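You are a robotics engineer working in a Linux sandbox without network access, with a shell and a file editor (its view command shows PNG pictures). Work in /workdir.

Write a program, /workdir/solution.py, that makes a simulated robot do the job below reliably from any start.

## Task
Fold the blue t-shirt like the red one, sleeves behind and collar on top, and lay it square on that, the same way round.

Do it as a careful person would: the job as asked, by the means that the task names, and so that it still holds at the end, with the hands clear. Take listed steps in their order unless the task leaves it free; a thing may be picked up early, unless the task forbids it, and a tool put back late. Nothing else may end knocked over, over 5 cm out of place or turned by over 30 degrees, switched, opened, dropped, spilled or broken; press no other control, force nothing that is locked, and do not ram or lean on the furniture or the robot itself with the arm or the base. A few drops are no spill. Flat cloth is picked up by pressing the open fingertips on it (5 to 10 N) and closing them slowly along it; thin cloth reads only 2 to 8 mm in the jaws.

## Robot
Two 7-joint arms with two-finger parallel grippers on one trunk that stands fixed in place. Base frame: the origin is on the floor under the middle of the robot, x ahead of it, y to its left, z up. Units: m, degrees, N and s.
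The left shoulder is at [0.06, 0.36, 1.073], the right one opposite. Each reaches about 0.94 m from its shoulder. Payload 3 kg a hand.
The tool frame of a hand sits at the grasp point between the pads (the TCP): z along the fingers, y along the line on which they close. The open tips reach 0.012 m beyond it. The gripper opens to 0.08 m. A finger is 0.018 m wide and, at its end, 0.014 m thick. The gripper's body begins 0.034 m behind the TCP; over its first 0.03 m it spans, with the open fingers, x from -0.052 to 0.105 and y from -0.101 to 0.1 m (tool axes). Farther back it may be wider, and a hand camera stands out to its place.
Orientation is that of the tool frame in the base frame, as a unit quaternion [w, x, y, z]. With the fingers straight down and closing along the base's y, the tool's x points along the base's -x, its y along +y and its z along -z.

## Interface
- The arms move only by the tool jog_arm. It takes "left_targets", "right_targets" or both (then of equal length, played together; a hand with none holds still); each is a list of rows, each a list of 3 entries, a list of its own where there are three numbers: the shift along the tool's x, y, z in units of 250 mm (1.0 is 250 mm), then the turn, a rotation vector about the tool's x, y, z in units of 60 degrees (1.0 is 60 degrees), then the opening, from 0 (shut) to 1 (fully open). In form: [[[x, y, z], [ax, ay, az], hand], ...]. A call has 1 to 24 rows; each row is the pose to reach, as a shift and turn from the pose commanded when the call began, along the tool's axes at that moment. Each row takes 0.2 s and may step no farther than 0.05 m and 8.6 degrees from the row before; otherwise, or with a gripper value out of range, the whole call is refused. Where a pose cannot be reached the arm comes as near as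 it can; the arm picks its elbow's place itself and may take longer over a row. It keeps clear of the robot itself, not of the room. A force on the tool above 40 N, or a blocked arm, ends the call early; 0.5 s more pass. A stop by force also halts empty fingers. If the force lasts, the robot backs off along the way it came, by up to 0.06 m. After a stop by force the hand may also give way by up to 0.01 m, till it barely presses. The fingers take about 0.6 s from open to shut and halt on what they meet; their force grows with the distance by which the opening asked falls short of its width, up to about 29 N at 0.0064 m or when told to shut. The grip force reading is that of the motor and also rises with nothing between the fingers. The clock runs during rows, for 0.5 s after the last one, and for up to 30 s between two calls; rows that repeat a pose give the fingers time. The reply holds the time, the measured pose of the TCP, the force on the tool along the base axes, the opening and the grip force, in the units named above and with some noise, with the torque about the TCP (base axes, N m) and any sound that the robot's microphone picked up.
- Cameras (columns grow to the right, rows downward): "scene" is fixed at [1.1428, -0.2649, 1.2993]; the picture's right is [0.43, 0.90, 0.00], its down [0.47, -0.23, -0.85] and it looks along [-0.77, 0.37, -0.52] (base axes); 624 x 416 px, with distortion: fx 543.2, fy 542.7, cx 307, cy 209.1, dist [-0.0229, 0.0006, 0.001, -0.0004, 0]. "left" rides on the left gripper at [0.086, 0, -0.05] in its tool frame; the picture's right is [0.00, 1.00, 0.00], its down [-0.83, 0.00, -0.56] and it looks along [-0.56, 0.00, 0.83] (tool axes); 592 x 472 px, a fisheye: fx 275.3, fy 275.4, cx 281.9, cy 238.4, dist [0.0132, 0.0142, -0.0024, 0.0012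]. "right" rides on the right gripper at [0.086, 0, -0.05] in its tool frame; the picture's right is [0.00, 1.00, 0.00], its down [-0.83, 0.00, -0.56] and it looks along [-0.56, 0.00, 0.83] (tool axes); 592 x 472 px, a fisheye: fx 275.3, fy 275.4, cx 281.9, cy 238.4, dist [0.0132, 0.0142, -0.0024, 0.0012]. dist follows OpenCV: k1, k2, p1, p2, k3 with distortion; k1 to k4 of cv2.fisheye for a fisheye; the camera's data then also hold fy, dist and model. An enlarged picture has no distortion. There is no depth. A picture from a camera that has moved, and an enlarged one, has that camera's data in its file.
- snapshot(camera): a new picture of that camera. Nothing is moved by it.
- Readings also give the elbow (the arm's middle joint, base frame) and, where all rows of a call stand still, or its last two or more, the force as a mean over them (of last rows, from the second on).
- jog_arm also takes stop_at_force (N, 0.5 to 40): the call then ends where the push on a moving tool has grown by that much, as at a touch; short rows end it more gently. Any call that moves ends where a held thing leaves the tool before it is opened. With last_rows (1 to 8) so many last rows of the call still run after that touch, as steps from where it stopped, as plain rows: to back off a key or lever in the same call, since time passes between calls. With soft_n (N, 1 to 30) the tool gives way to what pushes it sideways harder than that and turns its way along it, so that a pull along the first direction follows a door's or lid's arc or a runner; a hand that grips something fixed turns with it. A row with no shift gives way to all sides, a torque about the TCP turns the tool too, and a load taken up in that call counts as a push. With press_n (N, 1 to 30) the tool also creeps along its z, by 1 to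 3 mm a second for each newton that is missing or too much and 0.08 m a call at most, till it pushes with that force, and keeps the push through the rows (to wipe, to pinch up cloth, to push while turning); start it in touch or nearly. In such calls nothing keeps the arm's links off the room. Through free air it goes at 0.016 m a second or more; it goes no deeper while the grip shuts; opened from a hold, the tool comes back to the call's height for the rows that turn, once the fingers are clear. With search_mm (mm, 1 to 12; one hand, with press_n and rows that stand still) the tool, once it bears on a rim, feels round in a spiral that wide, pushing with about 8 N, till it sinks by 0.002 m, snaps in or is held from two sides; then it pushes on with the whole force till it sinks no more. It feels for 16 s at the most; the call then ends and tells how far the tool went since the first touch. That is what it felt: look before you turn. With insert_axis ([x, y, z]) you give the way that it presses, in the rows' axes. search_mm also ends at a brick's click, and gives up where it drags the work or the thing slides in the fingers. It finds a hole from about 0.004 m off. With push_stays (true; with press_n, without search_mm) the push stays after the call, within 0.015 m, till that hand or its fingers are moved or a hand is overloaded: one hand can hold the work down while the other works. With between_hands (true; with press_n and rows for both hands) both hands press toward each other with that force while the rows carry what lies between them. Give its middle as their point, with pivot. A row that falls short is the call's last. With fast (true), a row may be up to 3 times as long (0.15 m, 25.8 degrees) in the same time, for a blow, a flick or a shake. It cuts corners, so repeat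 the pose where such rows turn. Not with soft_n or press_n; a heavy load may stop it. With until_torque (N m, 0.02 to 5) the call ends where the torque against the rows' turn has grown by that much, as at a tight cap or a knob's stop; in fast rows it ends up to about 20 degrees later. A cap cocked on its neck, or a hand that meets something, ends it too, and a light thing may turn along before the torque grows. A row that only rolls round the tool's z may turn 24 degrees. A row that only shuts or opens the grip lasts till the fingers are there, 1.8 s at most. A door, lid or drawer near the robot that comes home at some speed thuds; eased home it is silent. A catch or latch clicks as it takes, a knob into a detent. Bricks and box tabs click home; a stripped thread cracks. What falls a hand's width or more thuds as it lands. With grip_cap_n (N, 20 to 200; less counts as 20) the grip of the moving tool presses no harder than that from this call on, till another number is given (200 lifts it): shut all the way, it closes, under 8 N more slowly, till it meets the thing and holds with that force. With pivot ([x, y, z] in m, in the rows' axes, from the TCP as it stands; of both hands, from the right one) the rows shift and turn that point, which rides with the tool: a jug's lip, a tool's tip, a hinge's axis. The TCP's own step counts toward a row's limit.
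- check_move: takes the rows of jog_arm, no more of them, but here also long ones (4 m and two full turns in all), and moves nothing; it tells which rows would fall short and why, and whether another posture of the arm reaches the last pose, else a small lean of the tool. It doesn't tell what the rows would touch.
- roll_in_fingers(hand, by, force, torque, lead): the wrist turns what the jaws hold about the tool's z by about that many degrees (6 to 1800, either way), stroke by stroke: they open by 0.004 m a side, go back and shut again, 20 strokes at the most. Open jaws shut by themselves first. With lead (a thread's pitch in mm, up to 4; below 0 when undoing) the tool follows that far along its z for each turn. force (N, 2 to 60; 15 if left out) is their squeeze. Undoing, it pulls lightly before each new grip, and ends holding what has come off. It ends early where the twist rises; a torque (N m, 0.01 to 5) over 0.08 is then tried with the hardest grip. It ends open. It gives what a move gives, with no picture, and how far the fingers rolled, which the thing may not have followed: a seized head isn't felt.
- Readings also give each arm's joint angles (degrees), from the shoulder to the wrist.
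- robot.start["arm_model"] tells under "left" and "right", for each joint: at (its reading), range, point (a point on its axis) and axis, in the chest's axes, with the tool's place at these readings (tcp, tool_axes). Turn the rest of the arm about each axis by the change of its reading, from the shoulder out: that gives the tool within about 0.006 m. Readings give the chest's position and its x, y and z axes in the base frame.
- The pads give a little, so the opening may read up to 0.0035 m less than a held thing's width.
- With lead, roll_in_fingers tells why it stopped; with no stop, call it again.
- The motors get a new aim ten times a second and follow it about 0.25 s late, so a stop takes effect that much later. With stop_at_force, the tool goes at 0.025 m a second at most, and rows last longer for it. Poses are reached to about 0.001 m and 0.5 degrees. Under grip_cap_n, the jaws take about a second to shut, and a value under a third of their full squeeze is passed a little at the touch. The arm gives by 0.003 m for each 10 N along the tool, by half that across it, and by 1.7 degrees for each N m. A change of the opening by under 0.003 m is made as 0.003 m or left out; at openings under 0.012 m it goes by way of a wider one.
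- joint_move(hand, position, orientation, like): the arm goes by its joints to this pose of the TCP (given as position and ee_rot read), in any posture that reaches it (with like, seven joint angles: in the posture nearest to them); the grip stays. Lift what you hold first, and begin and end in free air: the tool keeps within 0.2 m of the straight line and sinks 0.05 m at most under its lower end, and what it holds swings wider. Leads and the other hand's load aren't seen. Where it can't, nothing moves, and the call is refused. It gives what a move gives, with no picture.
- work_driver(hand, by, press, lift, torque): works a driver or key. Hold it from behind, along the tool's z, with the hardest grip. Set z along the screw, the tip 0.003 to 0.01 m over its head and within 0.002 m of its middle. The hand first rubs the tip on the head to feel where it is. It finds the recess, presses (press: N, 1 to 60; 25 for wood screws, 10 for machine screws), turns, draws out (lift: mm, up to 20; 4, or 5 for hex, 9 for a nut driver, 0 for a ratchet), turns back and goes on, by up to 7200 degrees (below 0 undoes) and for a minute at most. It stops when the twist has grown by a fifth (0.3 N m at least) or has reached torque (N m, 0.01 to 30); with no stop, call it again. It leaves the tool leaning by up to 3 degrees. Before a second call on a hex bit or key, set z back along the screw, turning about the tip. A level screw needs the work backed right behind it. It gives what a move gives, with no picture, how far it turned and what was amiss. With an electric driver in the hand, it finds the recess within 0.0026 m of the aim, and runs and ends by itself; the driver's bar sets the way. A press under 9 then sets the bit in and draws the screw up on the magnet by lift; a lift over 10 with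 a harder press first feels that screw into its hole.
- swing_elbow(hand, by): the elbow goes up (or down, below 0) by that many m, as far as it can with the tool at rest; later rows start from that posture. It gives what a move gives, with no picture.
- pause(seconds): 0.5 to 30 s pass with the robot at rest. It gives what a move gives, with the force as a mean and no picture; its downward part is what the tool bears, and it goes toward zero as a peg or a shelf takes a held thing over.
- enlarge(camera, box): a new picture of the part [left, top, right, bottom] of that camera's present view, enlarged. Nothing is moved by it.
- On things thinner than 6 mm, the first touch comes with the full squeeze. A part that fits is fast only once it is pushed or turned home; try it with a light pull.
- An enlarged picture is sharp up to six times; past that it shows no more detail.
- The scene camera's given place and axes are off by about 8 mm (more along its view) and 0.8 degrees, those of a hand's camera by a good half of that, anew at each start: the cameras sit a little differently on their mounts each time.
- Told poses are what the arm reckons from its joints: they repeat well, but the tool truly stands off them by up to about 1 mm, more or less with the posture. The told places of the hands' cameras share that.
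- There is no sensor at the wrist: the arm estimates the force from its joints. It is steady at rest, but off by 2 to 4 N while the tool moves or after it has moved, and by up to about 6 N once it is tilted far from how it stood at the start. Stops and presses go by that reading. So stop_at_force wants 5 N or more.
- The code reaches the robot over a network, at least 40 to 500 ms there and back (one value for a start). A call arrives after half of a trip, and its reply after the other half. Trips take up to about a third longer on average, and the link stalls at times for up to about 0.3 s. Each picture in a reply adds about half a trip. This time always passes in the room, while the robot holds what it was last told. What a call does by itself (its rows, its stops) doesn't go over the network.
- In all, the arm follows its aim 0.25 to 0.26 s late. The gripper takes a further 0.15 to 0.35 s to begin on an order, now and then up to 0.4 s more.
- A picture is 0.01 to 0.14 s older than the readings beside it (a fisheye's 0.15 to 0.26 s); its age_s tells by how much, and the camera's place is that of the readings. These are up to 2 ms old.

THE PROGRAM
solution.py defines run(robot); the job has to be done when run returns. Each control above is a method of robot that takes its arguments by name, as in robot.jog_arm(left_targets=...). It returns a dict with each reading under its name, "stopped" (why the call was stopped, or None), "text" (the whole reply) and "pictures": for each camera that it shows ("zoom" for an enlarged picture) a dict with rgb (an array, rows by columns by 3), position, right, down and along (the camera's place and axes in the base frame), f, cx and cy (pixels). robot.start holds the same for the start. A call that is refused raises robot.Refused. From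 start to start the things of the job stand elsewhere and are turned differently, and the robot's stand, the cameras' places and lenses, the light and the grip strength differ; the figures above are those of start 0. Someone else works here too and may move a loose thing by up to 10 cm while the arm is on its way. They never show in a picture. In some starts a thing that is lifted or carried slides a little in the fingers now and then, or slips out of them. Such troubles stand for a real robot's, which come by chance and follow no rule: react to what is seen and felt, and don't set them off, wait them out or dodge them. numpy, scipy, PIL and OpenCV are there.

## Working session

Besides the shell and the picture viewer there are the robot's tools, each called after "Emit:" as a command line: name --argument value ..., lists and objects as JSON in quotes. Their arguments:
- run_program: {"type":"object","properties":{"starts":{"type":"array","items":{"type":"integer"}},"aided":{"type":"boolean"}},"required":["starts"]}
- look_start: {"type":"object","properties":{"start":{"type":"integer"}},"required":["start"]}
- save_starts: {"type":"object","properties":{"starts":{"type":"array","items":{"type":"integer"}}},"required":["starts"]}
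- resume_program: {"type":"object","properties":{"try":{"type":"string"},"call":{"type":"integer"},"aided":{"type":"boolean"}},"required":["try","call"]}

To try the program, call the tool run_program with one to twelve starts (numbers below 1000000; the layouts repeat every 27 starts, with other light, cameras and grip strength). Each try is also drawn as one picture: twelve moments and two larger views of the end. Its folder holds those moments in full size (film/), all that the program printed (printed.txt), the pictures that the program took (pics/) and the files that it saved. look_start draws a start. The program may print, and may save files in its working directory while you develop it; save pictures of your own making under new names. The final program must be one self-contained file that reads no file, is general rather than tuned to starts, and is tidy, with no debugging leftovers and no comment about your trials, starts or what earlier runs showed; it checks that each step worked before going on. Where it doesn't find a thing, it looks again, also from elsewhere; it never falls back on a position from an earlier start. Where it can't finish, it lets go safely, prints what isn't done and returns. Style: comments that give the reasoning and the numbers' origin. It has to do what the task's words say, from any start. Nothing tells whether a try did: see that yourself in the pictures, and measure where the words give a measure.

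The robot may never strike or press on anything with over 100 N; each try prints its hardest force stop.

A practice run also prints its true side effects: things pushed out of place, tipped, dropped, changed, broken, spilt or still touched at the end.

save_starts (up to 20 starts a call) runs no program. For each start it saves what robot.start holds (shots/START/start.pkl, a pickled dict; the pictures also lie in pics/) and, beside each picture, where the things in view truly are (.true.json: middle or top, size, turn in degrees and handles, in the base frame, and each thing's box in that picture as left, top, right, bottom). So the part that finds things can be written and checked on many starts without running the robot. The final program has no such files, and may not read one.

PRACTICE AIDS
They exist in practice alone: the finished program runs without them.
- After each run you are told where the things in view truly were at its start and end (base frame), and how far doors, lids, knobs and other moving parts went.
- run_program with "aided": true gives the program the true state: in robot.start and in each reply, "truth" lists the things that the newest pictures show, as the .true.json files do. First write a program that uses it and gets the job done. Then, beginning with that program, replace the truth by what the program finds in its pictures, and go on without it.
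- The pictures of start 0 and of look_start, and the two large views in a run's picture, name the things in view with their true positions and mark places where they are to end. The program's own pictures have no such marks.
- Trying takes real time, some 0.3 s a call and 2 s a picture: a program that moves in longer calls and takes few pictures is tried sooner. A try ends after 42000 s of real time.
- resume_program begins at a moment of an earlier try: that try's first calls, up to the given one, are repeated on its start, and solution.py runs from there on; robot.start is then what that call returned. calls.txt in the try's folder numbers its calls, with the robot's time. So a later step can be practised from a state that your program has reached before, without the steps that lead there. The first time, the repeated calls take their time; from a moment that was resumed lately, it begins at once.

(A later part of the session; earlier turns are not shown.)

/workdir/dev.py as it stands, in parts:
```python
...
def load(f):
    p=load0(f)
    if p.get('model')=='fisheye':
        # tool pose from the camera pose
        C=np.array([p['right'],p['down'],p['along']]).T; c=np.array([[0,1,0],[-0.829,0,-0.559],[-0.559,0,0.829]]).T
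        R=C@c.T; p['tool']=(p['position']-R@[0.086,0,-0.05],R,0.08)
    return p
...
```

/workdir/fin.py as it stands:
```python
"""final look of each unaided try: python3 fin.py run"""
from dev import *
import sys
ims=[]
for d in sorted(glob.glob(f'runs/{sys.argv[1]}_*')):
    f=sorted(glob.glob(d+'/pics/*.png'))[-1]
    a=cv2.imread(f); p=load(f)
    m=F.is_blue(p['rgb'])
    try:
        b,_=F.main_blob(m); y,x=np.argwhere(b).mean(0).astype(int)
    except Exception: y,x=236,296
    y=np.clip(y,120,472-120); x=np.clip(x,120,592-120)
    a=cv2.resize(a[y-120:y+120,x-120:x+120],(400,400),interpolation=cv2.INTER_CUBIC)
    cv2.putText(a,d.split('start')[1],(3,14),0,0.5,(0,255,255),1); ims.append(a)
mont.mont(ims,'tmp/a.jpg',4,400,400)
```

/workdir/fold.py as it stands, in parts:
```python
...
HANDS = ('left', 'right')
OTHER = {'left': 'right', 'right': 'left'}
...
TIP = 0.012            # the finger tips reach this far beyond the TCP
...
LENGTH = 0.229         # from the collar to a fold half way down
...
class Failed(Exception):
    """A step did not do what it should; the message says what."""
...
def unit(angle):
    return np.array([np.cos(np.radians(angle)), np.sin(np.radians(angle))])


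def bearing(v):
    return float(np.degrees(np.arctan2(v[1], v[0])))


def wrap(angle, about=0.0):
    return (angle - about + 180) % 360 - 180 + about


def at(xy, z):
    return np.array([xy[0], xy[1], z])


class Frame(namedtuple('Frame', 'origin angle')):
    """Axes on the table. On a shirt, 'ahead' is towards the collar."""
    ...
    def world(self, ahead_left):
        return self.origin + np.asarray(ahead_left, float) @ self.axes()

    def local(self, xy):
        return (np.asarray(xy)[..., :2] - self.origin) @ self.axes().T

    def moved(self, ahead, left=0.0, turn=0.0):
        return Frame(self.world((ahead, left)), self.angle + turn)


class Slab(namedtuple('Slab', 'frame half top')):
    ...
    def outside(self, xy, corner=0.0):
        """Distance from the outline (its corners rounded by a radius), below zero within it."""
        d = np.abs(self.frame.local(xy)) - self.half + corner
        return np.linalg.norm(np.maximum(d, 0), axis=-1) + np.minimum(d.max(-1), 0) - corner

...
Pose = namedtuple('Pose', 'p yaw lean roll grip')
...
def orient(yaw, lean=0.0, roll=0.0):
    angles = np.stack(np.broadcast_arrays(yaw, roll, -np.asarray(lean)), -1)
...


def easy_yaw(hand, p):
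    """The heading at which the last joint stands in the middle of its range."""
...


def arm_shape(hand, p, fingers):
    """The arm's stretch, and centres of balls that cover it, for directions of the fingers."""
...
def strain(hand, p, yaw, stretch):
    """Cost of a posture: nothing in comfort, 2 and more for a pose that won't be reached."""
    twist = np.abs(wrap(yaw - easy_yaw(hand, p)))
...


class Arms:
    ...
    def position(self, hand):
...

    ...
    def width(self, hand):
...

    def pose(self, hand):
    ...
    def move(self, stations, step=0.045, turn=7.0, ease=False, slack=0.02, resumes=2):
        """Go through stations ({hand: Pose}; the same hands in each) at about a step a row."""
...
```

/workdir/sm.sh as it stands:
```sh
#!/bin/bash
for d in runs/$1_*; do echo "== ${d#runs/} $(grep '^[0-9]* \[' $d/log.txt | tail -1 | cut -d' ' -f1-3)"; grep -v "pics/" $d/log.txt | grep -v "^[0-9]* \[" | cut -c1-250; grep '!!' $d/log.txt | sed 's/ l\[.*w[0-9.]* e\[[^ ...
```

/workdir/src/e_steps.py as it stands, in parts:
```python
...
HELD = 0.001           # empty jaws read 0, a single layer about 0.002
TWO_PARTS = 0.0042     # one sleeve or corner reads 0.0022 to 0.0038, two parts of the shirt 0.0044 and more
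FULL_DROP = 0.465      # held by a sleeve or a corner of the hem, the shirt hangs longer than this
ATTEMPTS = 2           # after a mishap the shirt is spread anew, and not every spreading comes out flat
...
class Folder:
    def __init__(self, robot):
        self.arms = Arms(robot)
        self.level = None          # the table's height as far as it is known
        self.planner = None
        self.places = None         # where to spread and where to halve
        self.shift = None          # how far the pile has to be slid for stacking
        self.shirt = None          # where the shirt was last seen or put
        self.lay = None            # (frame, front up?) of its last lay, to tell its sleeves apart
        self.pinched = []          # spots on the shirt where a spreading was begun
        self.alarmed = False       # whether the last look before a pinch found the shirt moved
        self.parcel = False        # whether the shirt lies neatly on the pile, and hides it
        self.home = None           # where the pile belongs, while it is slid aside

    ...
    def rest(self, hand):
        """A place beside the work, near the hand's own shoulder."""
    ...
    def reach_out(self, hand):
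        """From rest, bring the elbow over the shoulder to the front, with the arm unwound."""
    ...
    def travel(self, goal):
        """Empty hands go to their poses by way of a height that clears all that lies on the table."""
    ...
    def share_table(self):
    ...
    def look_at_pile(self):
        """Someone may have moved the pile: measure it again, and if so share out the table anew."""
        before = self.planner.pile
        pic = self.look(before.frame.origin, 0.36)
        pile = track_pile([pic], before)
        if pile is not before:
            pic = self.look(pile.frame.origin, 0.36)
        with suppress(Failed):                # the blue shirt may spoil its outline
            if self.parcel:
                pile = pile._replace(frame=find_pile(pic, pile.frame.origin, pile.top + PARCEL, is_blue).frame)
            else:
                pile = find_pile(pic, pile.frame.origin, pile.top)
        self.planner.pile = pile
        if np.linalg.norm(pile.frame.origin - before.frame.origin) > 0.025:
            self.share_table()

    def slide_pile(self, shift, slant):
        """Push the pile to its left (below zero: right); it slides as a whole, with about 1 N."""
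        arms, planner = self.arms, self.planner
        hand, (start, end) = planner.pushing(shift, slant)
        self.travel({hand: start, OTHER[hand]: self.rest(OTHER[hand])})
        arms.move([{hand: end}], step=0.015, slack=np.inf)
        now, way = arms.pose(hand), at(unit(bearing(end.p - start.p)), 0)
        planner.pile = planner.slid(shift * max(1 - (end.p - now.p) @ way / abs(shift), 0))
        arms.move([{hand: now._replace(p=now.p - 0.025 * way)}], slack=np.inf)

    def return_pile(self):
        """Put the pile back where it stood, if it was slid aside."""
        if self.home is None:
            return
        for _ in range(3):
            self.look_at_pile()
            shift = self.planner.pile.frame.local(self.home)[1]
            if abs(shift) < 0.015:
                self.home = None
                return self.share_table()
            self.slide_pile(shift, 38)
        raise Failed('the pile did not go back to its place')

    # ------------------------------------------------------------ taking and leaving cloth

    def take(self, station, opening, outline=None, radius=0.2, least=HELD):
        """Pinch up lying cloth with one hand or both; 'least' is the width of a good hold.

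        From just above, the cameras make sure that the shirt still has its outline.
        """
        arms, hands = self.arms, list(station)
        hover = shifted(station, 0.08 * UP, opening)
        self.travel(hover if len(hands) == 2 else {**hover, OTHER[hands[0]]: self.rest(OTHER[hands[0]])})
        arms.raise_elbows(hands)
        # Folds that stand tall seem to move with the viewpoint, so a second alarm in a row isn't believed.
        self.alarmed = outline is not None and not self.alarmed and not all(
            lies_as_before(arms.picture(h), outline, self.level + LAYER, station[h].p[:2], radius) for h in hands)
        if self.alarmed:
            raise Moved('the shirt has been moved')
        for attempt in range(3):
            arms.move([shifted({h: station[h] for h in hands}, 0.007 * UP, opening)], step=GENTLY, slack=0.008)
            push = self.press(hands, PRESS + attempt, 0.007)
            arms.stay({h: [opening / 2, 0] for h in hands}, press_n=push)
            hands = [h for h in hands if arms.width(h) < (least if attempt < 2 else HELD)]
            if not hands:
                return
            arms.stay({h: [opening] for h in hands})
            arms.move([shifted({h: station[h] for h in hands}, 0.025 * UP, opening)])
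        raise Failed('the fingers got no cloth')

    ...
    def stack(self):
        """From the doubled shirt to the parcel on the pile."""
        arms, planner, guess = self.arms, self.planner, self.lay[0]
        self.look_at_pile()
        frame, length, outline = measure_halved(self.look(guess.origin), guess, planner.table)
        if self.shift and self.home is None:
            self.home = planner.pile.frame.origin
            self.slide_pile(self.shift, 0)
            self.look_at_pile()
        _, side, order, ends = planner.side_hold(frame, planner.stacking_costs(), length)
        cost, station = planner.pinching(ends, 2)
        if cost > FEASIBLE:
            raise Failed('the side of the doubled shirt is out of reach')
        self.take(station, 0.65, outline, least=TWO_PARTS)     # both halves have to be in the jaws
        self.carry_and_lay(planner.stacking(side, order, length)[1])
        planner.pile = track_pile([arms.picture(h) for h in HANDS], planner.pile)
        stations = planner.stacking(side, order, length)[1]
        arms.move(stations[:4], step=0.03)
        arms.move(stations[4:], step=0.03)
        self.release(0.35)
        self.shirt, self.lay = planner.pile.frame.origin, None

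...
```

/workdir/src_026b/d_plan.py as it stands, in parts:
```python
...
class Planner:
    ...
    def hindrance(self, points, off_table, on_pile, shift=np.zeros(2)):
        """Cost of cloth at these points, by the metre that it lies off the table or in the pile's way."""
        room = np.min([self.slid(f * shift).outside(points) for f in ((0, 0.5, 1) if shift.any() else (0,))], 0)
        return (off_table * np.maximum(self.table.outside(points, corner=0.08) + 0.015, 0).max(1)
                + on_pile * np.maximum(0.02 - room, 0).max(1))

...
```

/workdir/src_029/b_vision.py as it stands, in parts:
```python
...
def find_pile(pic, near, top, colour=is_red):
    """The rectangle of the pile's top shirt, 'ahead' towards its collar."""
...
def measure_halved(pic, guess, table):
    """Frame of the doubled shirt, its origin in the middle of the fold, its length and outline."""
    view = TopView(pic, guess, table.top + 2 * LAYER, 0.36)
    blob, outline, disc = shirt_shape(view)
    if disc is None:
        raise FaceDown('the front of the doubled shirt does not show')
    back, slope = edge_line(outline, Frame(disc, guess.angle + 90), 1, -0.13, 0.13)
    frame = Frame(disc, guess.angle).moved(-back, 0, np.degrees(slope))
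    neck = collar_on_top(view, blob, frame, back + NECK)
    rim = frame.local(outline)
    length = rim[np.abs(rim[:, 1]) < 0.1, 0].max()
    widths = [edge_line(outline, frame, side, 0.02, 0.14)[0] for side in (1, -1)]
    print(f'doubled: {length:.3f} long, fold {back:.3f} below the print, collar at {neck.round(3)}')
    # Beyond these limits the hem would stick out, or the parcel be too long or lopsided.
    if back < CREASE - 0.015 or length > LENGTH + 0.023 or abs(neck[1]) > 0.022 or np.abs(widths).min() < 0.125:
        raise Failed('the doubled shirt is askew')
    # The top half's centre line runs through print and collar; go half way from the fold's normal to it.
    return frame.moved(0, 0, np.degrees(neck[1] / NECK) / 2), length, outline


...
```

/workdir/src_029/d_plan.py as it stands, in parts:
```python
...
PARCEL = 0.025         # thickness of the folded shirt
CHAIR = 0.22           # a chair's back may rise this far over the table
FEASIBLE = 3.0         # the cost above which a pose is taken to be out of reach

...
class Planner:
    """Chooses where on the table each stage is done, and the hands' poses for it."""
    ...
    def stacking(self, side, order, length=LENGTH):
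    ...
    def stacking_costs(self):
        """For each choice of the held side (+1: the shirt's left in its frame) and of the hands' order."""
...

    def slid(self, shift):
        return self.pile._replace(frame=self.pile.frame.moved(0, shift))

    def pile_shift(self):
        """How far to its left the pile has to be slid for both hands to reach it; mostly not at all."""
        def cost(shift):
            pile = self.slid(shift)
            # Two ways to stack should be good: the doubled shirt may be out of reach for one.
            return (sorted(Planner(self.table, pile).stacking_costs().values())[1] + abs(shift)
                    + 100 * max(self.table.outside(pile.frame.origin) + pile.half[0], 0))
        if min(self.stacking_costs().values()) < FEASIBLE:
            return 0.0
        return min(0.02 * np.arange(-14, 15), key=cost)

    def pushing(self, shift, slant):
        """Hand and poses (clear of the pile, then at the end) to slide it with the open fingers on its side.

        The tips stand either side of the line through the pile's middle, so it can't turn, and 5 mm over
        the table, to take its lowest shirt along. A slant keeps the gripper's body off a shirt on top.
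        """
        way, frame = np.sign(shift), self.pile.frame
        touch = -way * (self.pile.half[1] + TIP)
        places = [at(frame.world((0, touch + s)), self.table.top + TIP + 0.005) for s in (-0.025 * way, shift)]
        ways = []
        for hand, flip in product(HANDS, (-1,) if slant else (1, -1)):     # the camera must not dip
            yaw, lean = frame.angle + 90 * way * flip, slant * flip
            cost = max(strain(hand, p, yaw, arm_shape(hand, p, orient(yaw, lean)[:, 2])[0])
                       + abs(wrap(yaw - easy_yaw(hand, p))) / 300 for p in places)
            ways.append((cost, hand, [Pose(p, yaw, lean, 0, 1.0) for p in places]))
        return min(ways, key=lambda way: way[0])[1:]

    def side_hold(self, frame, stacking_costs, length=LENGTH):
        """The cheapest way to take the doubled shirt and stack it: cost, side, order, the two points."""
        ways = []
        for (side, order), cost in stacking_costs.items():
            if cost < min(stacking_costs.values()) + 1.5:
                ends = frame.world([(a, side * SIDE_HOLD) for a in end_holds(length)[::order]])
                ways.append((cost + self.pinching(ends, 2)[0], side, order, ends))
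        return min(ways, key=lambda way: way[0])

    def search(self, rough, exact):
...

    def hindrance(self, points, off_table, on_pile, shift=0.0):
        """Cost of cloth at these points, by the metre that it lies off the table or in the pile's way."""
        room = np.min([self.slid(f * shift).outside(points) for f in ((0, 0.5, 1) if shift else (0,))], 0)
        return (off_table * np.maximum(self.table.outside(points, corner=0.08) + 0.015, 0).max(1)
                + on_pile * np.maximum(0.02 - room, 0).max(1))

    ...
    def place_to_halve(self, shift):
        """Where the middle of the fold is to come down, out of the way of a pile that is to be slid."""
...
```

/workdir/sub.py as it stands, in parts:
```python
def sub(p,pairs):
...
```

View /workdir/tmp/a.jpg

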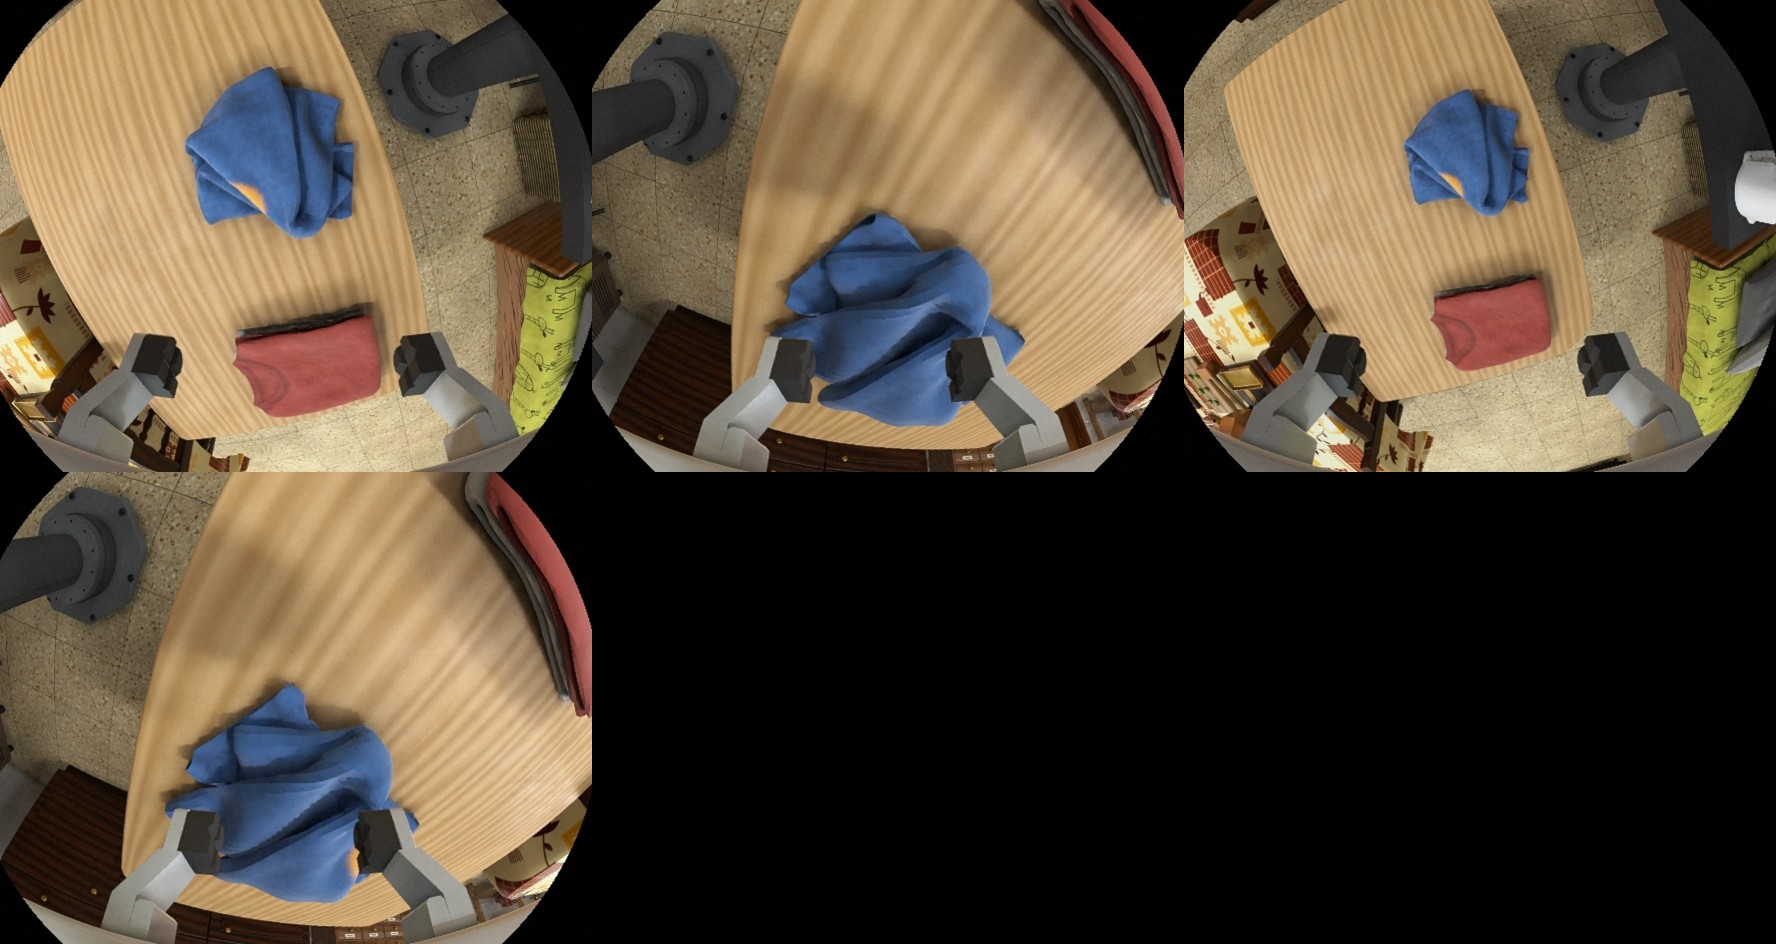

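```bash
cd /workdir && python3 - <<'E'
from sub import sub
sub('src/d_plan.py',[
("FEASIBLE = 3.0 ","SLANT = 42             # fingers so slanted push the pile with the gripper's body clear of table and parcel\nFEASIBLE = 3.0 "),
(("    def slid(self, shift):","    def side_hold("),'''    def slid(self, shift):
        return self.pile._replace(frame=self.pile.frame.moved(*shift))

    def pile_shift(self):
        """The slide (ahead, left, turn) that brings the pile within reach of both hands; mostly none."""
        def cost(shift):
            pile = self.slid(shift)
            there = Planner(self.table, pile)
            # Two ways to stack should be good: the doubled shirt may be out of reach for one.
            return (sorted(there.stacking_costs().values())[1] + abs(shift[1])
                    + there.pushing(there.shift_to(self.pile.frame.origin), SLANT)[0]
                    + 100 * max(self.table.outside(pile.frame.origin) + pile.half[0], 0))
        if min(self.stacking_costs().values()) < FEASIBLE:
            return np.zeros(3)
        # The tips' friction lets upright fingers push 9 degrees off square to the pile's side.
        inward = np.sign(self.pile.frame.local(np.zeros(2))[1])
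        return min((np.r_[inward * way * unit(90 + skew), skew + turn] for way in np.arange(0.06, 0.31, 0.04)
                    for skew in (-12, -6, 0, 6, 12) for turn in (-9, 9)), key=cost)

    def shift_to(self, goal):
        """The slide that takes the pile to a spot beside it, with its side turned square to the way."""
        ahead, left = self.pile.frame.local(goal)
        skew = np.clip(bearing(np.sign(left) * np.array([left, -ahead])), -14, 14)
        return np.r_[left / unit(skew)[0] * unit(90 + skew), skew]

    def pushing(self, shift, slant):
        """Cost, hand and poses (clear of the pile, then at the end) to slide it with the open fingers.

        The tips stand either side of the line through the pile's middle, so that it lines up with them,
        and 5 mm over the table, to take its lowest shirt along.
        """
        sense, frame = np.sign(shift[1]), self.pile.frame
        way = unit(bearing(shift))
        places = [at(frame.world(s - way * (self.pile.half[1] + TIP)), self.table.top + TIP + 0.005)
                  for s in (-0.025 * way, shift[:2])]
        ways = []
        for hand, flip in product(HANDS, (-1,) if slant else (1, -1)):     # the camera must not dip
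            yaw, lean = frame.angle + shift[2] + 90 * sense * flip, slant * flip
            cost = max(strain(hand, p, yaw, arm_shape(hand, p, orient(yaw, lean)[:, 2])[0])
                       + abs(wrap(yaw - easy_yaw(hand, p))) / 300 for p in places)
            ways.append((cost, hand, [Pose(p, yaw, lean, 0, 1.0) for p in places]))
        return min(ways, key=lambda way: way[0])

'''),
("on_pile, shift=0.0):","on_pile, shift=np.zeros(3)):"),
("if shift else (0,))","if shift.any() else (0,))"),
])
sub('src/e_steps.py',[
("FULL_DROP = ","AJAR = 0.014           # a pinch of cloth is thinner than this: wider jaws were stopped on their way\nFULL_DROP = "),
("if arms.width(h) < (least if attempt < 2 else HELD)]","if not (least if attempt < 2 else HELD) <= arms.width(h) < AJAR]"),
("self.shift = None          # how far the pile has to be slid for stacking","self.shift = None          # how the pile has yet to be slid for stacking"),
("""            if self.parcel:
                pile = pile._replace(frame=find_pile(pic, pile.frame.origin, pile.top + PARCEL, is_blue).frame)
""","""            if self.parcel:                   # its sides are too soft to tell the pile's heading
                middle = find_pile(pic, pile.frame.origin, pile.top + PARCEL, is_blue).frame.origin
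                pile = pile._replace(frame=Frame(middle, pile.frame.angle))
"""),
(("    def slide_pile(self","    # ------------------------------------------------------------ taking and leaving"),'''    def slide_pile(self, shift, slant):
        """Push the pile by (ahead, left, turn); it slides as a whole, with about 1 N."""
        arms, planner = self.arms, self.planner
        _, hand, (start, end) = planner.pushing(shift, slant)
        self.travel({OTHER[hand]: self.rest(OTHER[hand])})
        self.reach_out(hand)
        self.travel({hand: start})
        if np.linalg.norm(arms.position(hand) - start.p) > 0.006:
            raise Failed('the foot of the pile is out of reach')
        arms.move([{hand: end}], step=0.015, slack=np.inf)
        now, way = arms.pose(hand), at(unit(bearing(end.p - start.p)), 0)
        done = max(1 - (end.p - now.p) @ way / np.linalg.norm(shift[:2]), 0)
        planner.pile = planner.slid(shift * (done, done, done > 0))
        arms.move([{hand: now._replace(p=now.p - 0.025 * way)}], slack=np.inf)

    def return_pile(self):
        """Put the pile back where it stood, if it was slid aside."""
        if self.home is None:
            return
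        for pushes in range(4):
            self.look_at_pile()
            shift = self.planner.shift_to(self.home)
            if abs(shift[1]) < 0.025 or pushes == 3:
                break
            self.slide_pile(shift, SLANT if self.parcel else 0)
        if not self.parcel:
            self.share_table()
        if np.linalg.norm(self.planner.pile.frame.origin - self.home) > 0.045:
            raise Failed('the pile did not go back to its place')
        self.home = None

'''),
("""        if self.shift and self.home is None:
            self.home = planner.pile.frame.origin
            self.slide_pile(self.shift, 0)
""","""        if self.shift.any():
            self.home = planner.pile.frame.origin if self.home is None else self.home
            self.slide_pile(self.shift, 0)
            self.shift = np.zeros(3)
"""),
])
sub('src/e_steps.py',[("SLANT if self.parcel else 0)","SLANT)")])
sub('src/b_vision.py',[("length > LENGTH + 0.023","length > LENGTH + 0.014")])
E
cat > t22.py <<'E'
from dev import *
import time
st=pickle.load(open('runs/029_start466/state.pkl','rb')); P0=st['planner']
for ang in (-5,-7,-9,-16):
    pile=P0.pile._replace(frame=F.Frame(np.array([0.780,0.404]),ang))
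    P=F.Planner(P0.table,pile); t=time.time(); sh=P.pile_shift(); print('shift',sh.round(3),round(time.time()-t,1),P.slid(sh).frame)
    Q=F.Planner(P.table,P.slid(sh)); sc=Q.stacking_costs()
    c,fr=P.place_to_halve(sh); h=Q.side_hold(fr.moved(0.01),sc)
    print('  ',{k:round(float(v),2) for k,v in sc.items() if v<4},round(c,2),fr.origin.round(3),fr.angle,round(h[0],2),h[1:3],[[(int(q.lean),int(q.roll),round(float(q.p[2]),3)) for q in s.values()] for s in Q.stacking(*h[1:3])[1][-2:]])
    for pl,s,sl in ((P,sh,0),(Q,Q.shift_to(pile.frame.origin),F.SLANT)):
        c,hd,ps=pl.pushing(s,sl); print('  push',s.round(3),round(c,2),hd,[(q.p.round(3).tolist(),round(q.yaw),round(float(F.arm_shape(hd,q.p,F.orient(q.yaw,q.lean)[:,2])[0]),3)) for q in ps],pl.slid(s).frame)
for p,yaw in (((0.724,0.01,0.763),-98),((0.716,0.003,0.747),-104),((0.68,0.004,0.747),-99),((0.694,0.004,0.747),-98),((0.688,-0.012,0.747),-98)):
    print(p,F.arm_shape('left',np.array(p),F.orient(yaw,-38)[:,2])[0])
E
python3 t22.py
```

```text
shift [-0.023 -0.219  3.   ] 5.5 Frame(origin=array([0.73802202, 0.18804202]), angle=np.float64(-2.0))
   {(1, -1): 1.25, (-1, -1): 0.64} 2.47 [ 0.694 -0.226] 67.5 1.31 (1, -1) [[(5, 35, 0.842), (10, 15, 0.842)], [(0, 20, 0.791), (14, 30, 0.81)]]
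  push [-0.023 -0.219  3.   ] 0.2 left [([0.805, 0.53, 0.747], -92, 0.686), ([0.758, 0.29, 0.747], -92, 0.625)] Frame(origin=array([0.73802202, 0.18804202]), angle=np.float64(-2.0))
  push [ 0.034  0.217 -9.   ] 0.17 left [([0.713, 0.062, 0.747], -101, 0.694), ([0.76, 0.302, 0.747], -101, 0.635)] Frame(origin=array([0.78 , 0.404]), angle=np.float64(-10.999999999999993))
shift [-0.027 -0.259  3.   ] 4.7 Frame(origin=array([0.72151273, 0.15066378]), angle=np.float64(-4.0))
   {(1, -1): 0.87, (-1, -1): 0.6} 2.31 [ 0.694 -0.226] 67.5 0.93 (1, -1) [[(5, 40, 0.842), (14, 10, 0.842)], [(5, 30, 0.798), (14, 20, 0.794)]]
  push [-0.027 -0.259  3.   ] 0.21 left [([0.809, 0.529, 0.747], -94, 0.69), ([0.745, 0.252, 0.747], -94, 0.617)] Frame(origin=array([0.72151273, 0.15066378]), angle=np.float64(-4.0))
  push [ 0.041  0.257 -9.   ] 0.18 left [([0.693, 0.025, 0.747], -103, 0.695), ([0.757, 0.303, 0.747], -103, 0.627)] Frame(origin=array([0.78 , 0.404]), angle=np.float64(-13.000000000000004))
shift [-0.027 -0.259  3.   ] 4.4 Frame(origin=array([0.71270705, 0.15285929]), angle=np.float64(-6.0))
   {(1, -1): 0.97, (-1, -1): 0.6} 2.44 [ 0.709 -0.241] 75.0 1.03 (1, -1) [[(5, 35, 0.842), (10, 15, 0.842)], [(5, 40, 0.801), (14, 15, 0.792)]]
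  push [-0.027 -0.259  3.   ] 0.21 left [([0.813, 0.528, 0.747], -96, 0.694), ([0.74, 0.253, 0.747], -96, 0.612)] Frame(origin=array([0.71270705, 0.15285929]), angle=np.float64(-6.0))
  push [ 0.041  0.257 -9.   ] 0.18 left [([0.679, 0.028, 0.747], -105, 0.678), ([0.753, 0.304, 0.747], -105, 0.619)] Frame(origin=array([0.78 , 0.404]), angle=np.float64(-14.999999999999998))
shift [-0.  -0.3  9. ] 3.5 Frame(origin=array([0.69730879, 0.11562149]), angle=np.float64(-7.0))
   {(1, -1): 0.8, (-1, 1): 2.35, (-1, -1): 0.96} 2.56 [ 0.694 -0.241] 75.0 0.86 (1, -1) [[(10, 45, 0.842), (14, 5, 0.842)], [(10, 30, 0.798), (14, 20, 0.794)]]
  push [-0.  -0.3  9. ] 0.44 left [([0.815, 0.528, 0.747], -97, 0.696), ([0.726, 0.215, 0.747], -97, 0.605)] Frame(origin=array([0.69730879, 0.11562149]), angle=np.float64(-7.0))
  push [ 0.047  0.296 -9.   ] 0.19 left [([0.662, -0.008, 0.747], -106, 0.686), ([0.751, 0.304, 0.747], -106, 0.615)] Frame(origin=array([0.78 , 0.404]), angle=np.float64(-16.0))
(0.724, 0.01, 0.763) 0.7291447052242498
(0.716, 0.003, 0.747) 0.7175601807653162
(0.68, 0.004, 0.747) 0.6995618510435233
(0.694, 0.004, 0.747) 0.7122577344692751
(0.688, -0.012, 0.747) 0.7176233223879839
```

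```bash
cd /workdir && python3 -c "import dev" && cp -r src src_030 && cat solution.py && df -h /workdir | tail -1
```

```text
import sys
sys.path.insert(0,'/workdir')
import wrap
def run(robot): wrap.main(robot,open('/workdir/fold.py').read())
/dev/vda        252G  2.4G   79G   3% /
```

Emit:
run_program --starts '[520,547,574,601,628,655,518,545]' --aided true

```text
start 520: the program ran to its end; ended at 320 s after 155 calls; force stops 0; side effects: none; picture: runs/030_start520/film.png
truly, at the start (base frame, m): blue t-shirt middle [0.717, 0.09, 0.752], its own corners (two of the hem, then the upper outer ends) [[0.67, 0.06, 0.733], [0.72, 0.096, 0.732], [0.758, 0.033, 0.731], [0.658, 0.198, 0.732]], the middle of its top edge [0.758, 0.131, 0.732], 22% lying open; folded red t-shirt middle [0.781, 0.405, 0.761], turned -97.0 degrees; folded white t-shirt middle [0.787, 0.399, 0.74], turned -98.0 degrees
truly, at the end (base frame, m): blue t-shirt middle [0.788, 0.413, 0.787], its own corners (two of the hem, then the upper outer ends) [[0.868, 0.409, 0.773], [0.869, 0.387, 0.773], [0.831, 0.388, 0.772], [0.795, 0.378, 0.797]], the middle of its top edge [0.895, 0.379, 0.773], 26% lying open; folded red t-shirt middle [0.797, 0.4, 0.761], turned -101.0 degrees; folded white t-shirt middle [0.805, 0.395, 0.74], turned -103.0 degrees

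start 547: the program ran to its end; ended at 416 s after 227 calls; force stops 0; side effects: none; picture: runs/030_start547/film.png
truly, at the start (base frame, m): blue t-shirt middle [0.717, 0.09, 0.752], its own corners (two of the hem, then the upper outer ends) [[0.67, 0.06, 0.733], [0.72, 0.096, 0.732], [0.758, 0.033, 0.731], [0.658, 0.198, 0.732]], the middle of its top edge [0.758, 0.131, 0.732], 22% lying open; folded red t-shirt middle [0.781, 0.405, 0.761], turned -97.0 degrees; folded white t-shirt middle [0.787, 0.399, 0.74], turned -98.0 degrees
truly, at the end (base frame, m): blue t-shirt middle [0.73, 0.004, 0.743], its own corners (two of the hem, then the upper outer ends) [[0.762, 0.203, 0.754], [0.606, 0.041, 0.732], [0.793, -0.264, 0.735], [0.779, 0.2, 0.738]], the middle of its top edge [0.72, -0.031, 0.734], 36% lying open

start 574: the program ran to its end; ended at 217 s after 127 calls; force stops 0; side effects: none; picture: runs/030_start574/film.png
truly, at the start (base frame, m): blue t-shirt middle [0.717, 0.09, 0.752], its own corners (two of the hem, then the upper outer ends) [[0.67, 0.06, 0.733], [0.72, 0.097, 0.732], [0.758, 0.034, 0.731], [0.658, 0.198, 0.732]], the middle of its top edge [0.758, 0.131, 0.732], 22% lying open; folded red t-shirt middle [0.781, 0.405, 0.761], turned -97.0 degrees
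truly, at the end (base frame, m): blue t-shirt middle [0.68, -0.108, 0.753], its own corners (two of the hem, then the upper outer ends) [[0.773, -0.102, 0.732], [0.706, -0.146, 0.736], [0.638, -0.176, 0.731], [0.697, -0.063, 0.731]], the middle of its top edge [0.737, -0.126, 0.736], 23% lying open

start 601: the program ran to its end; ended at 281 s after 158 calls; force stops 2, the hardest at 40 N; side effects: none; picture: runs/030_start601/film.png
truly, at the start (base frame, m): blue t-shirt middle [0.717, 0.09, 0.752], its own corners (two of the hem, then the upper outer ends) [[0.67, 0.06, 0.733], [0.72, 0.096, 0.732], [0.758, 0.033, 0.731], [0.658, 0.198, 0.732]], the middle of its top edge [0.758, 0.131, 0.732], 22% lying open; folded red t-shirt middle [0.781, 0.405, 0.761], turned -97.0 degrees; folded white t-shirt middle [0.787, 0.399, 0.74], turned -98.0 degrees
truly, at the end (base frame, m): blue t-shirt middle [0.766, 0.405, 0.785], its own corners (two of the hem, then the upper outer ends) [[0.846, 0.408, 0.774], [0.835, 0.364, 0.786], [0.803, 0.394, 0.773], [0.782, 0.358, 0.791]], the middle of its top edge [0.881, 0.38, 0.773], 28% lying open; folded red t-shirt middle [0.773, 0.402, 0.761], turned -101.0 degrees; folded white t-shirt middle [0.78, 0.392, 0.74], turned -101.0 degrees

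start 628: the program ran to its end; ended at 299 s after 156 calls; force stops 1, the hardest at 40 N; side effects: none; picture: runs/030_start628/film.png
truly, at the start (base frame, m): blue t-shirt middle [0.717, 0.09, 0.752], its own corners (two of the hem, then the upper outer ends) [[0.67, 0.06, 0.733], [0.72, 0.097, 0.732], [0.758, 0.034, 0.731], [0.658, 0.198, 0.732]], the middle of its top edge [0.758, 0.131, 0.732], 22% lying open; folded red t-shirt middle [0.781, 0.405, 0.761], turned -97.0 degrees
truly, at the end (base frame, m): blue t-shirt middle [0.774, 0.397, 0.785], its own corners (two of the hem, then the upper outer ends) [[0.868, 0.405, 0.773], [0.863, 0.37, 0.773], [0.81, 0.398, 0.772], [0.775, 0.362, 0.793]], the middle of its top edge [0.888, 0.38, 0.773], 28% lying open; folded red t-shirt middle [0.778, 0.39, 0.761], turned -98.0 degrees; folded white t-shirt middle [0.784, 0.381, 0.74], turned -98.0 degrees

start 655: the program ran to its end; ended at 315 s after 167 calls; force stops 1, the hardest at 40 N; side effects: none; picture: runs/030_start655/film.png
truly, at the start (base frame, m): blue t-shirt middle [0.717, 0.09, 0.752], its own corners (two of the hem, then the upper outer ends) [[0.67, 0.06, 0.733], [0.72, 0.097, 0.732], [0.758, 0.034, 0.731], [0.658, 0.198, 0.732]], the middle of its top edge [0.758, 0.131, 0.732], 22% lying open; folded red t-shirt middle [0.781, 0.405, 0.761], turned -97.0 degrees; folded white t-shirt middle [0.787, 0.399, 0.74], turned -98.0 degrees
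truly, at the end (base frame, m): blue t-shirt middle [0.775, 0.412, 0.784], its own corners (two of the hem, then the upper outer ends) [[0.855, 0.418, 0.773], [0.847, 0.361, 0.779], [0.806, 0.413, 0.773], [0.784, 0.374, 0.794]], the middle of its top edge [0.888, 0.39, 0.773], 29% lying open; folded red t-shirt middle [0.782, 0.404, 0.761], turned -97.0 degrees; folded white t-shirt middle [0.789, 0.4, 0.74], turned -97.0 degrees

start 518: the program ran to its end; ended at 222 s after 121 calls; force stops 0; side effects: none; picture: runs/030_start518/film.png
truly, at the start (base frame, m): blue t-shirt middle [0.446, -0.419, 0.752], its own corners (two of the hem, then the upper outer ends) [[0.39, -0.421, 0.733], [0.452, -0.415, 0.732], [0.452, -0.489, 0.731], [0.45, -0.296, 0.732]], the middle of its top edge [0.502, -0.404, 0.732], 22% lying open; folded red t-shirt middle [0.445, -0.12, 0.761], turned -99.0 degrees; folded white t-shirt middle [0.451, -0.127, 0.74], turned -100.0 degrees
truly, at the end (base frame, m): blue t-shirt middle [0.403, -0.383, 0.753], its own corners (two of the hem, then the upper outer ends) [[0.493, -0.371, 0.732], [0.385, -0.437, 0.731], [0.285, -0.436, 0.739], [0.552, -0.371, 0.731]], the middle of its top edge [0.381, -0.446, 0.748], 23% lying open; folded red t-shirt middle [0.445, -0.12, 0.761], turned -99.0 degrees; folded white t-shirt middle [0.451, -0.127, 0.74], turned -100.0 degrees

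start 545: the program ran to its end; ended at 240 s after 131 calls; force stops 0; side effects: none; picture: runs/030_start545/film.png
truly, at the start (base frame, m): blue t-shirt middle [0.446, -0.419, 0.752], its own corners (two of the hem, then the upper outer ends) [[0.39, -0.421, 0.733], [0.452, -0.415, 0.732], [0.452, -0.489, 0.731], [0.45, -0.296, 0.732]], the middle of its top edge [0.502, -0.404, 0.732], 22% lying open; folded red t-shirt middle [0.445, -0.12, 0.761], turned -99.0 degrees; folded white t-shirt middle [0.451, -0.127, 0.74], turned -100.0 degrees
truly, at the end (base frame, m): blue t-shirt middle [0.431, -0.119, 0.785], its own corners (two of the hem, then the upper outer ends) [[0.512, -0.113, 0.774], [0.516, -0.137, 0.773], [0.456, -0.112, 0.773], [0.459, -0.16, 0.795]], the middle of its top edge [0.546, -0.144, 0.773], 28% lying open; folded red t-shirt middle [0.445, -0.12, 0.761], turned -99.0 degrees; folded white t-shirt middle [0.451, -0.127, 0.74], turned -100.0 degrees
```

```bash
cd /workdir && ./sm.sh 030 | grep -v "^mounts" && python3 fin.py 030
```

```text
== 030_start518 121 [1864] t=222.2
tips [([-0.0, -0.027, -0.509], 0.509), ([0.046, -0.03, -0.48], 0.483)]
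Mishap in the step "spread": a move fell short by 0.432 (out of reach).
Mishap in the step "spread": a move fell short by 1.037 (out of reach).
Not done: the blue shirt does not lie neatly folded on the red one.
83 [786] t=152.0 spread>move n13  !! left hand out of reach, approached as far as the arm can: row 2 (row 2: the arm would meet the other arm; short by 0.043 m and 0.0 degrees)
86 [864] t=156.7 spread>move>move n12  !! left hand out of reach, approached as far as the arm can: row 1 (row 1: the arm would meet the other arm; short by 0.043 m and 0.0 degrees)
89 [929] t=161.4 spread>move>move>move n12  !! left hand out of reach, approached as far as the arm can: row 1 (row 1: the arm would meet the other arm; short by 0.035 m and 0.0 degrees)
112 [1728] t=213.2 spread>hang>move n24F  !! left hand out of reach, approached as far as the arm can: row 6 (row 6: the arm would meet the other arm; short by 0.017 m and 18.0 degrees)
114 [1761] t=215.0 spread>hang>move>move n24F  !! left hand out of reach, approached as far as the arm can: row 1 (row 1: the arm would meet the other arm; short by 0.003 m and 3.0 degrees)
116 [1806] t=216.9 spread>hang>move>move>move n24F  !! left hand out of reach, approached as far as the arm can: row 1 (row 1: the arm would meet the other arm; short by 0.003 m and 3.0 degrees)
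120 [1864] t=221.2 put_down>part_arms>move n15F  !! left hand out of reach, approached as far as the arm can: row 1 (row 1: the arm would meet the other arm; short by 0.076 m and 0.0 degrees)
== 030_start520 154 [2179] t=319.7
tips [([-0.026, -0.024, -0.497], 0.498), ([0.061, -0.022, -0.476], 0.48)]
doubled: 0.224 long, fold 0.053 below the print, collar at [ 0.156 -0.002]
parcel: edges off by [-0.008  0.014 -0.002  0.021], size by [0.006 0.007], collar by -0.015, sticks out by 0.006, fills 0.85 of its rectangle
The blue shirt lies folded on the red one.
97 [1105] t=199.6 halve>move n13  !! left hand out of reach, approached as far as the arm can: row 2 (row 2: the arm would meet the other arm; short by 0.011 m and 1.0 degrees)
133 [1903] t=274.4 stack>move n9  !! left hand out of reach, approached as far as the arm can: row 4 (row 4: the arm would meet the other arm; short by 0.003 m and 0.0 degrees)
== 030_start545 130 [1963] t=239.9
tips [([-0.005, -0.001, -0.504], 0.504), ([0.059, -0.038, -0.481], 0.486)]
doubled: 0.232 long, fold 0.055 below the print, collar at [ 0.159 -0.01 ]
parcel: edges off by [-0.011  0.003  0.     0.001], size by [ 0.012 -0.003], collar by -0.010, sticks out by 0.006, fills 0.90 of its rectangle
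The blue shirt lies folded on the red one.
== 030_start547 227 [3300] t=416.5
tips [([-0.011, -0.028, -0.506], 0.507), ([0.054, -0.011, -0.475], 0.478)]
doubled: 0.236 long, fold 0.060 below the print, collar at [0.163 0.   ]
parcel: edges off by [-0.019 -0.011  0.004  0.02 ], size by [0.024 0.03 ], collar by -0.007, sticks out by 0.004, fills 0.79 of its rectangle
Mishap in the step "check": the parcel is not neat.
tips [([-0.024, -0.026, -0.241], 0.244), ([-0.011, 0.053, -0.175], 0.184), ([0.018, 0.073, -0.158], 0.175)]
tips [([0.009, 0.068, -0.496], 0.501), ([0.054, 0.053, -0.475], 0.481)]
Mishap in the step "halve": the spread shirt does not lie flat.
Not done: the blue shirt does not lie neatly folded on the red one.
103 [1125] t=177.2 halve>move n13  !! left hand out of reach, approached as far as the arm can: row 1 (row 1: the arm would meet the other arm; short by 0.02 m and 2.0 degrees)
== 030_start574 127 [1675] t=217.3
tips [([-0.004, -0.022, -0.504], 0.504), ([0.064, -0.034, -0.48], 0.485)]
Mishap in the step "halve": a move fell short by 0.361 (out of reach).
Mishap in the step "spread": the shirt has been moved.
Not done: the blue shirt does not lie neatly folded on the red one.
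95 [1086] t=166.5 halve>move n13  !! left hand out of reach, approached as far as the arm can: row 1 (row 1: the arm would meet the other arm; short by 0.023 m and 2.0 degrees)
98 [1142] t=170.0 halve>move>move n13  !! left hand out of reach, approached as far as the arm can: row 2 (row 2: the arm would meet the other arm; short by 0.02 m and 2.0 degrees)
101 [1195] t=172.6 halve>move>move>move n11  !! left hand out of reach, approached as far as the arm can: row 1 (row 1: the arm would meet the other arm; short by 0.022 m and 1.0 degrees)
== 030_start601 157 [2057] t=281.1
tips [([-0.025, -0.012, -0.499], 0.499), ([0.068, -0.033, -0.474], 0.48)]
doubled: 0.233 long, fold 0.060 below the print, collar at [ 0.163 -0.002]
parcel: edges off by [-0.008 -0.001  0.005  0.003], size by [0.013 0.004], collar by 0.000, sticks out by 0.007, fills 0.88 of its rectangle
The blue shirt lies folded on the red one.
58 [238] t=91.0 spread>take_cuff>take>stay n2 !! stopped in row 2 (left hand): the force on the tool passed its limit at 40 N (the readings are from after the stop); the commanded pose is now the measured one
144 [2012] t=258.8 return_pile>slide_pile>move n22 !! stopped in row 17 (left hand): the force on the tool passed its limit at 40 N (the readings are from after the stop); the commanded pose is now the measured one
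== 030_start628 155 [2268] t=299.1
tips [([-0.027, -0.018, -0.499], 0.5), ([0.061, -0.029, -0.474], 0.479)]
doubled: 0.225 long, fold 0.051 below the print, collar at [ 0.155 -0.   ]
parcel: edges off by [ 0.001 -0.003  0.002  0.018], size by [0.001 0.021], collar by -0.002, sticks out by 0.005, fills 0.85 of its rectangle
The blue shirt lies folded on the red one.
93 [1195] t=173.7 halve>move n13  !! left hand out of reach, approached as far as the arm can: row 1 (row 1: the arm would meet the other arm; short by 0.02 m and 2.0 degrees)
96 [1277] t=177.6 halve>move>move n13  !! left hand out of reach, approached as far as the arm can: row 2 (row 2: the arm would meet the other arm; short by 0.021 m and 2.0 degrees)
128 [1942] t=246.1 stack>carry_and_lay>move n24F  !! left hand out of reach, approached as far as the arm can: row 22 (row 22: the arm would meet the other arm; short by 0.006 m and 2.0 degrees) !! right hand out of reach, approached as far as the arm can: row 22 (row 22: the arm would meet the othe
134 [2074] t=253.5 stack>move n9  !! left hand out of reach, approached as far as the arm can: row 4 (row 4: the arm would meet the other arm; short by 0.013 m and 1.0 degrees)
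152 [2262] t=294.6 return_pile>slide_pile>move n17 !! stopped in row 17 (left hand): the force on the tool passed its limit at 40 N (the readings are from after the stop); the commanded pose is now the measured one
== 030_start655 166 [2106] t=314.6
tips [([-0.028, 0.007, -0.496], 0.497), ([0.052, -0.038, -0.481], 0.486)]
doubled: 0.227 long, fold 0.058 below the print, collar at [ 0.16  -0.004]
parcel: edges off by [-0.006  0.001  0.007  0.023], size by [0.013 0.021], collar by -0.012, sticks out by 0.005, fills 0.83 of its rectangle
The blue shirt lies folded on the red one.
129 [1614] t=246.7 stack>carry_and_lay>move n24F !! stopped in row 23 (left hand): the arm was blocked (arm near the other arm); the commanded pose is now the measured one
132 [1711] t=250.9 stack>carry_and_lay>move>move n7  !! right hand out of reach, approached as far as the arm can: row 4 (row 4: the arm would meet the other arm; short by 0.004 m and 1.0 degrees)
138 [1903] t=258.9 stack>move n9  !! left hand out of reach, approached as far as the arm can: row 9 (row 9: the arm would meet the other arm; short by 0.013 m and 1.0 degrees)
153 [2053] t=287.7 return_pile>slide_pile>move n16 !! stopped in row 6 (left hand): the force on the tool passed its limit at 40 N (the readings are from after the stop); the commanded pose is now the measured one
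```

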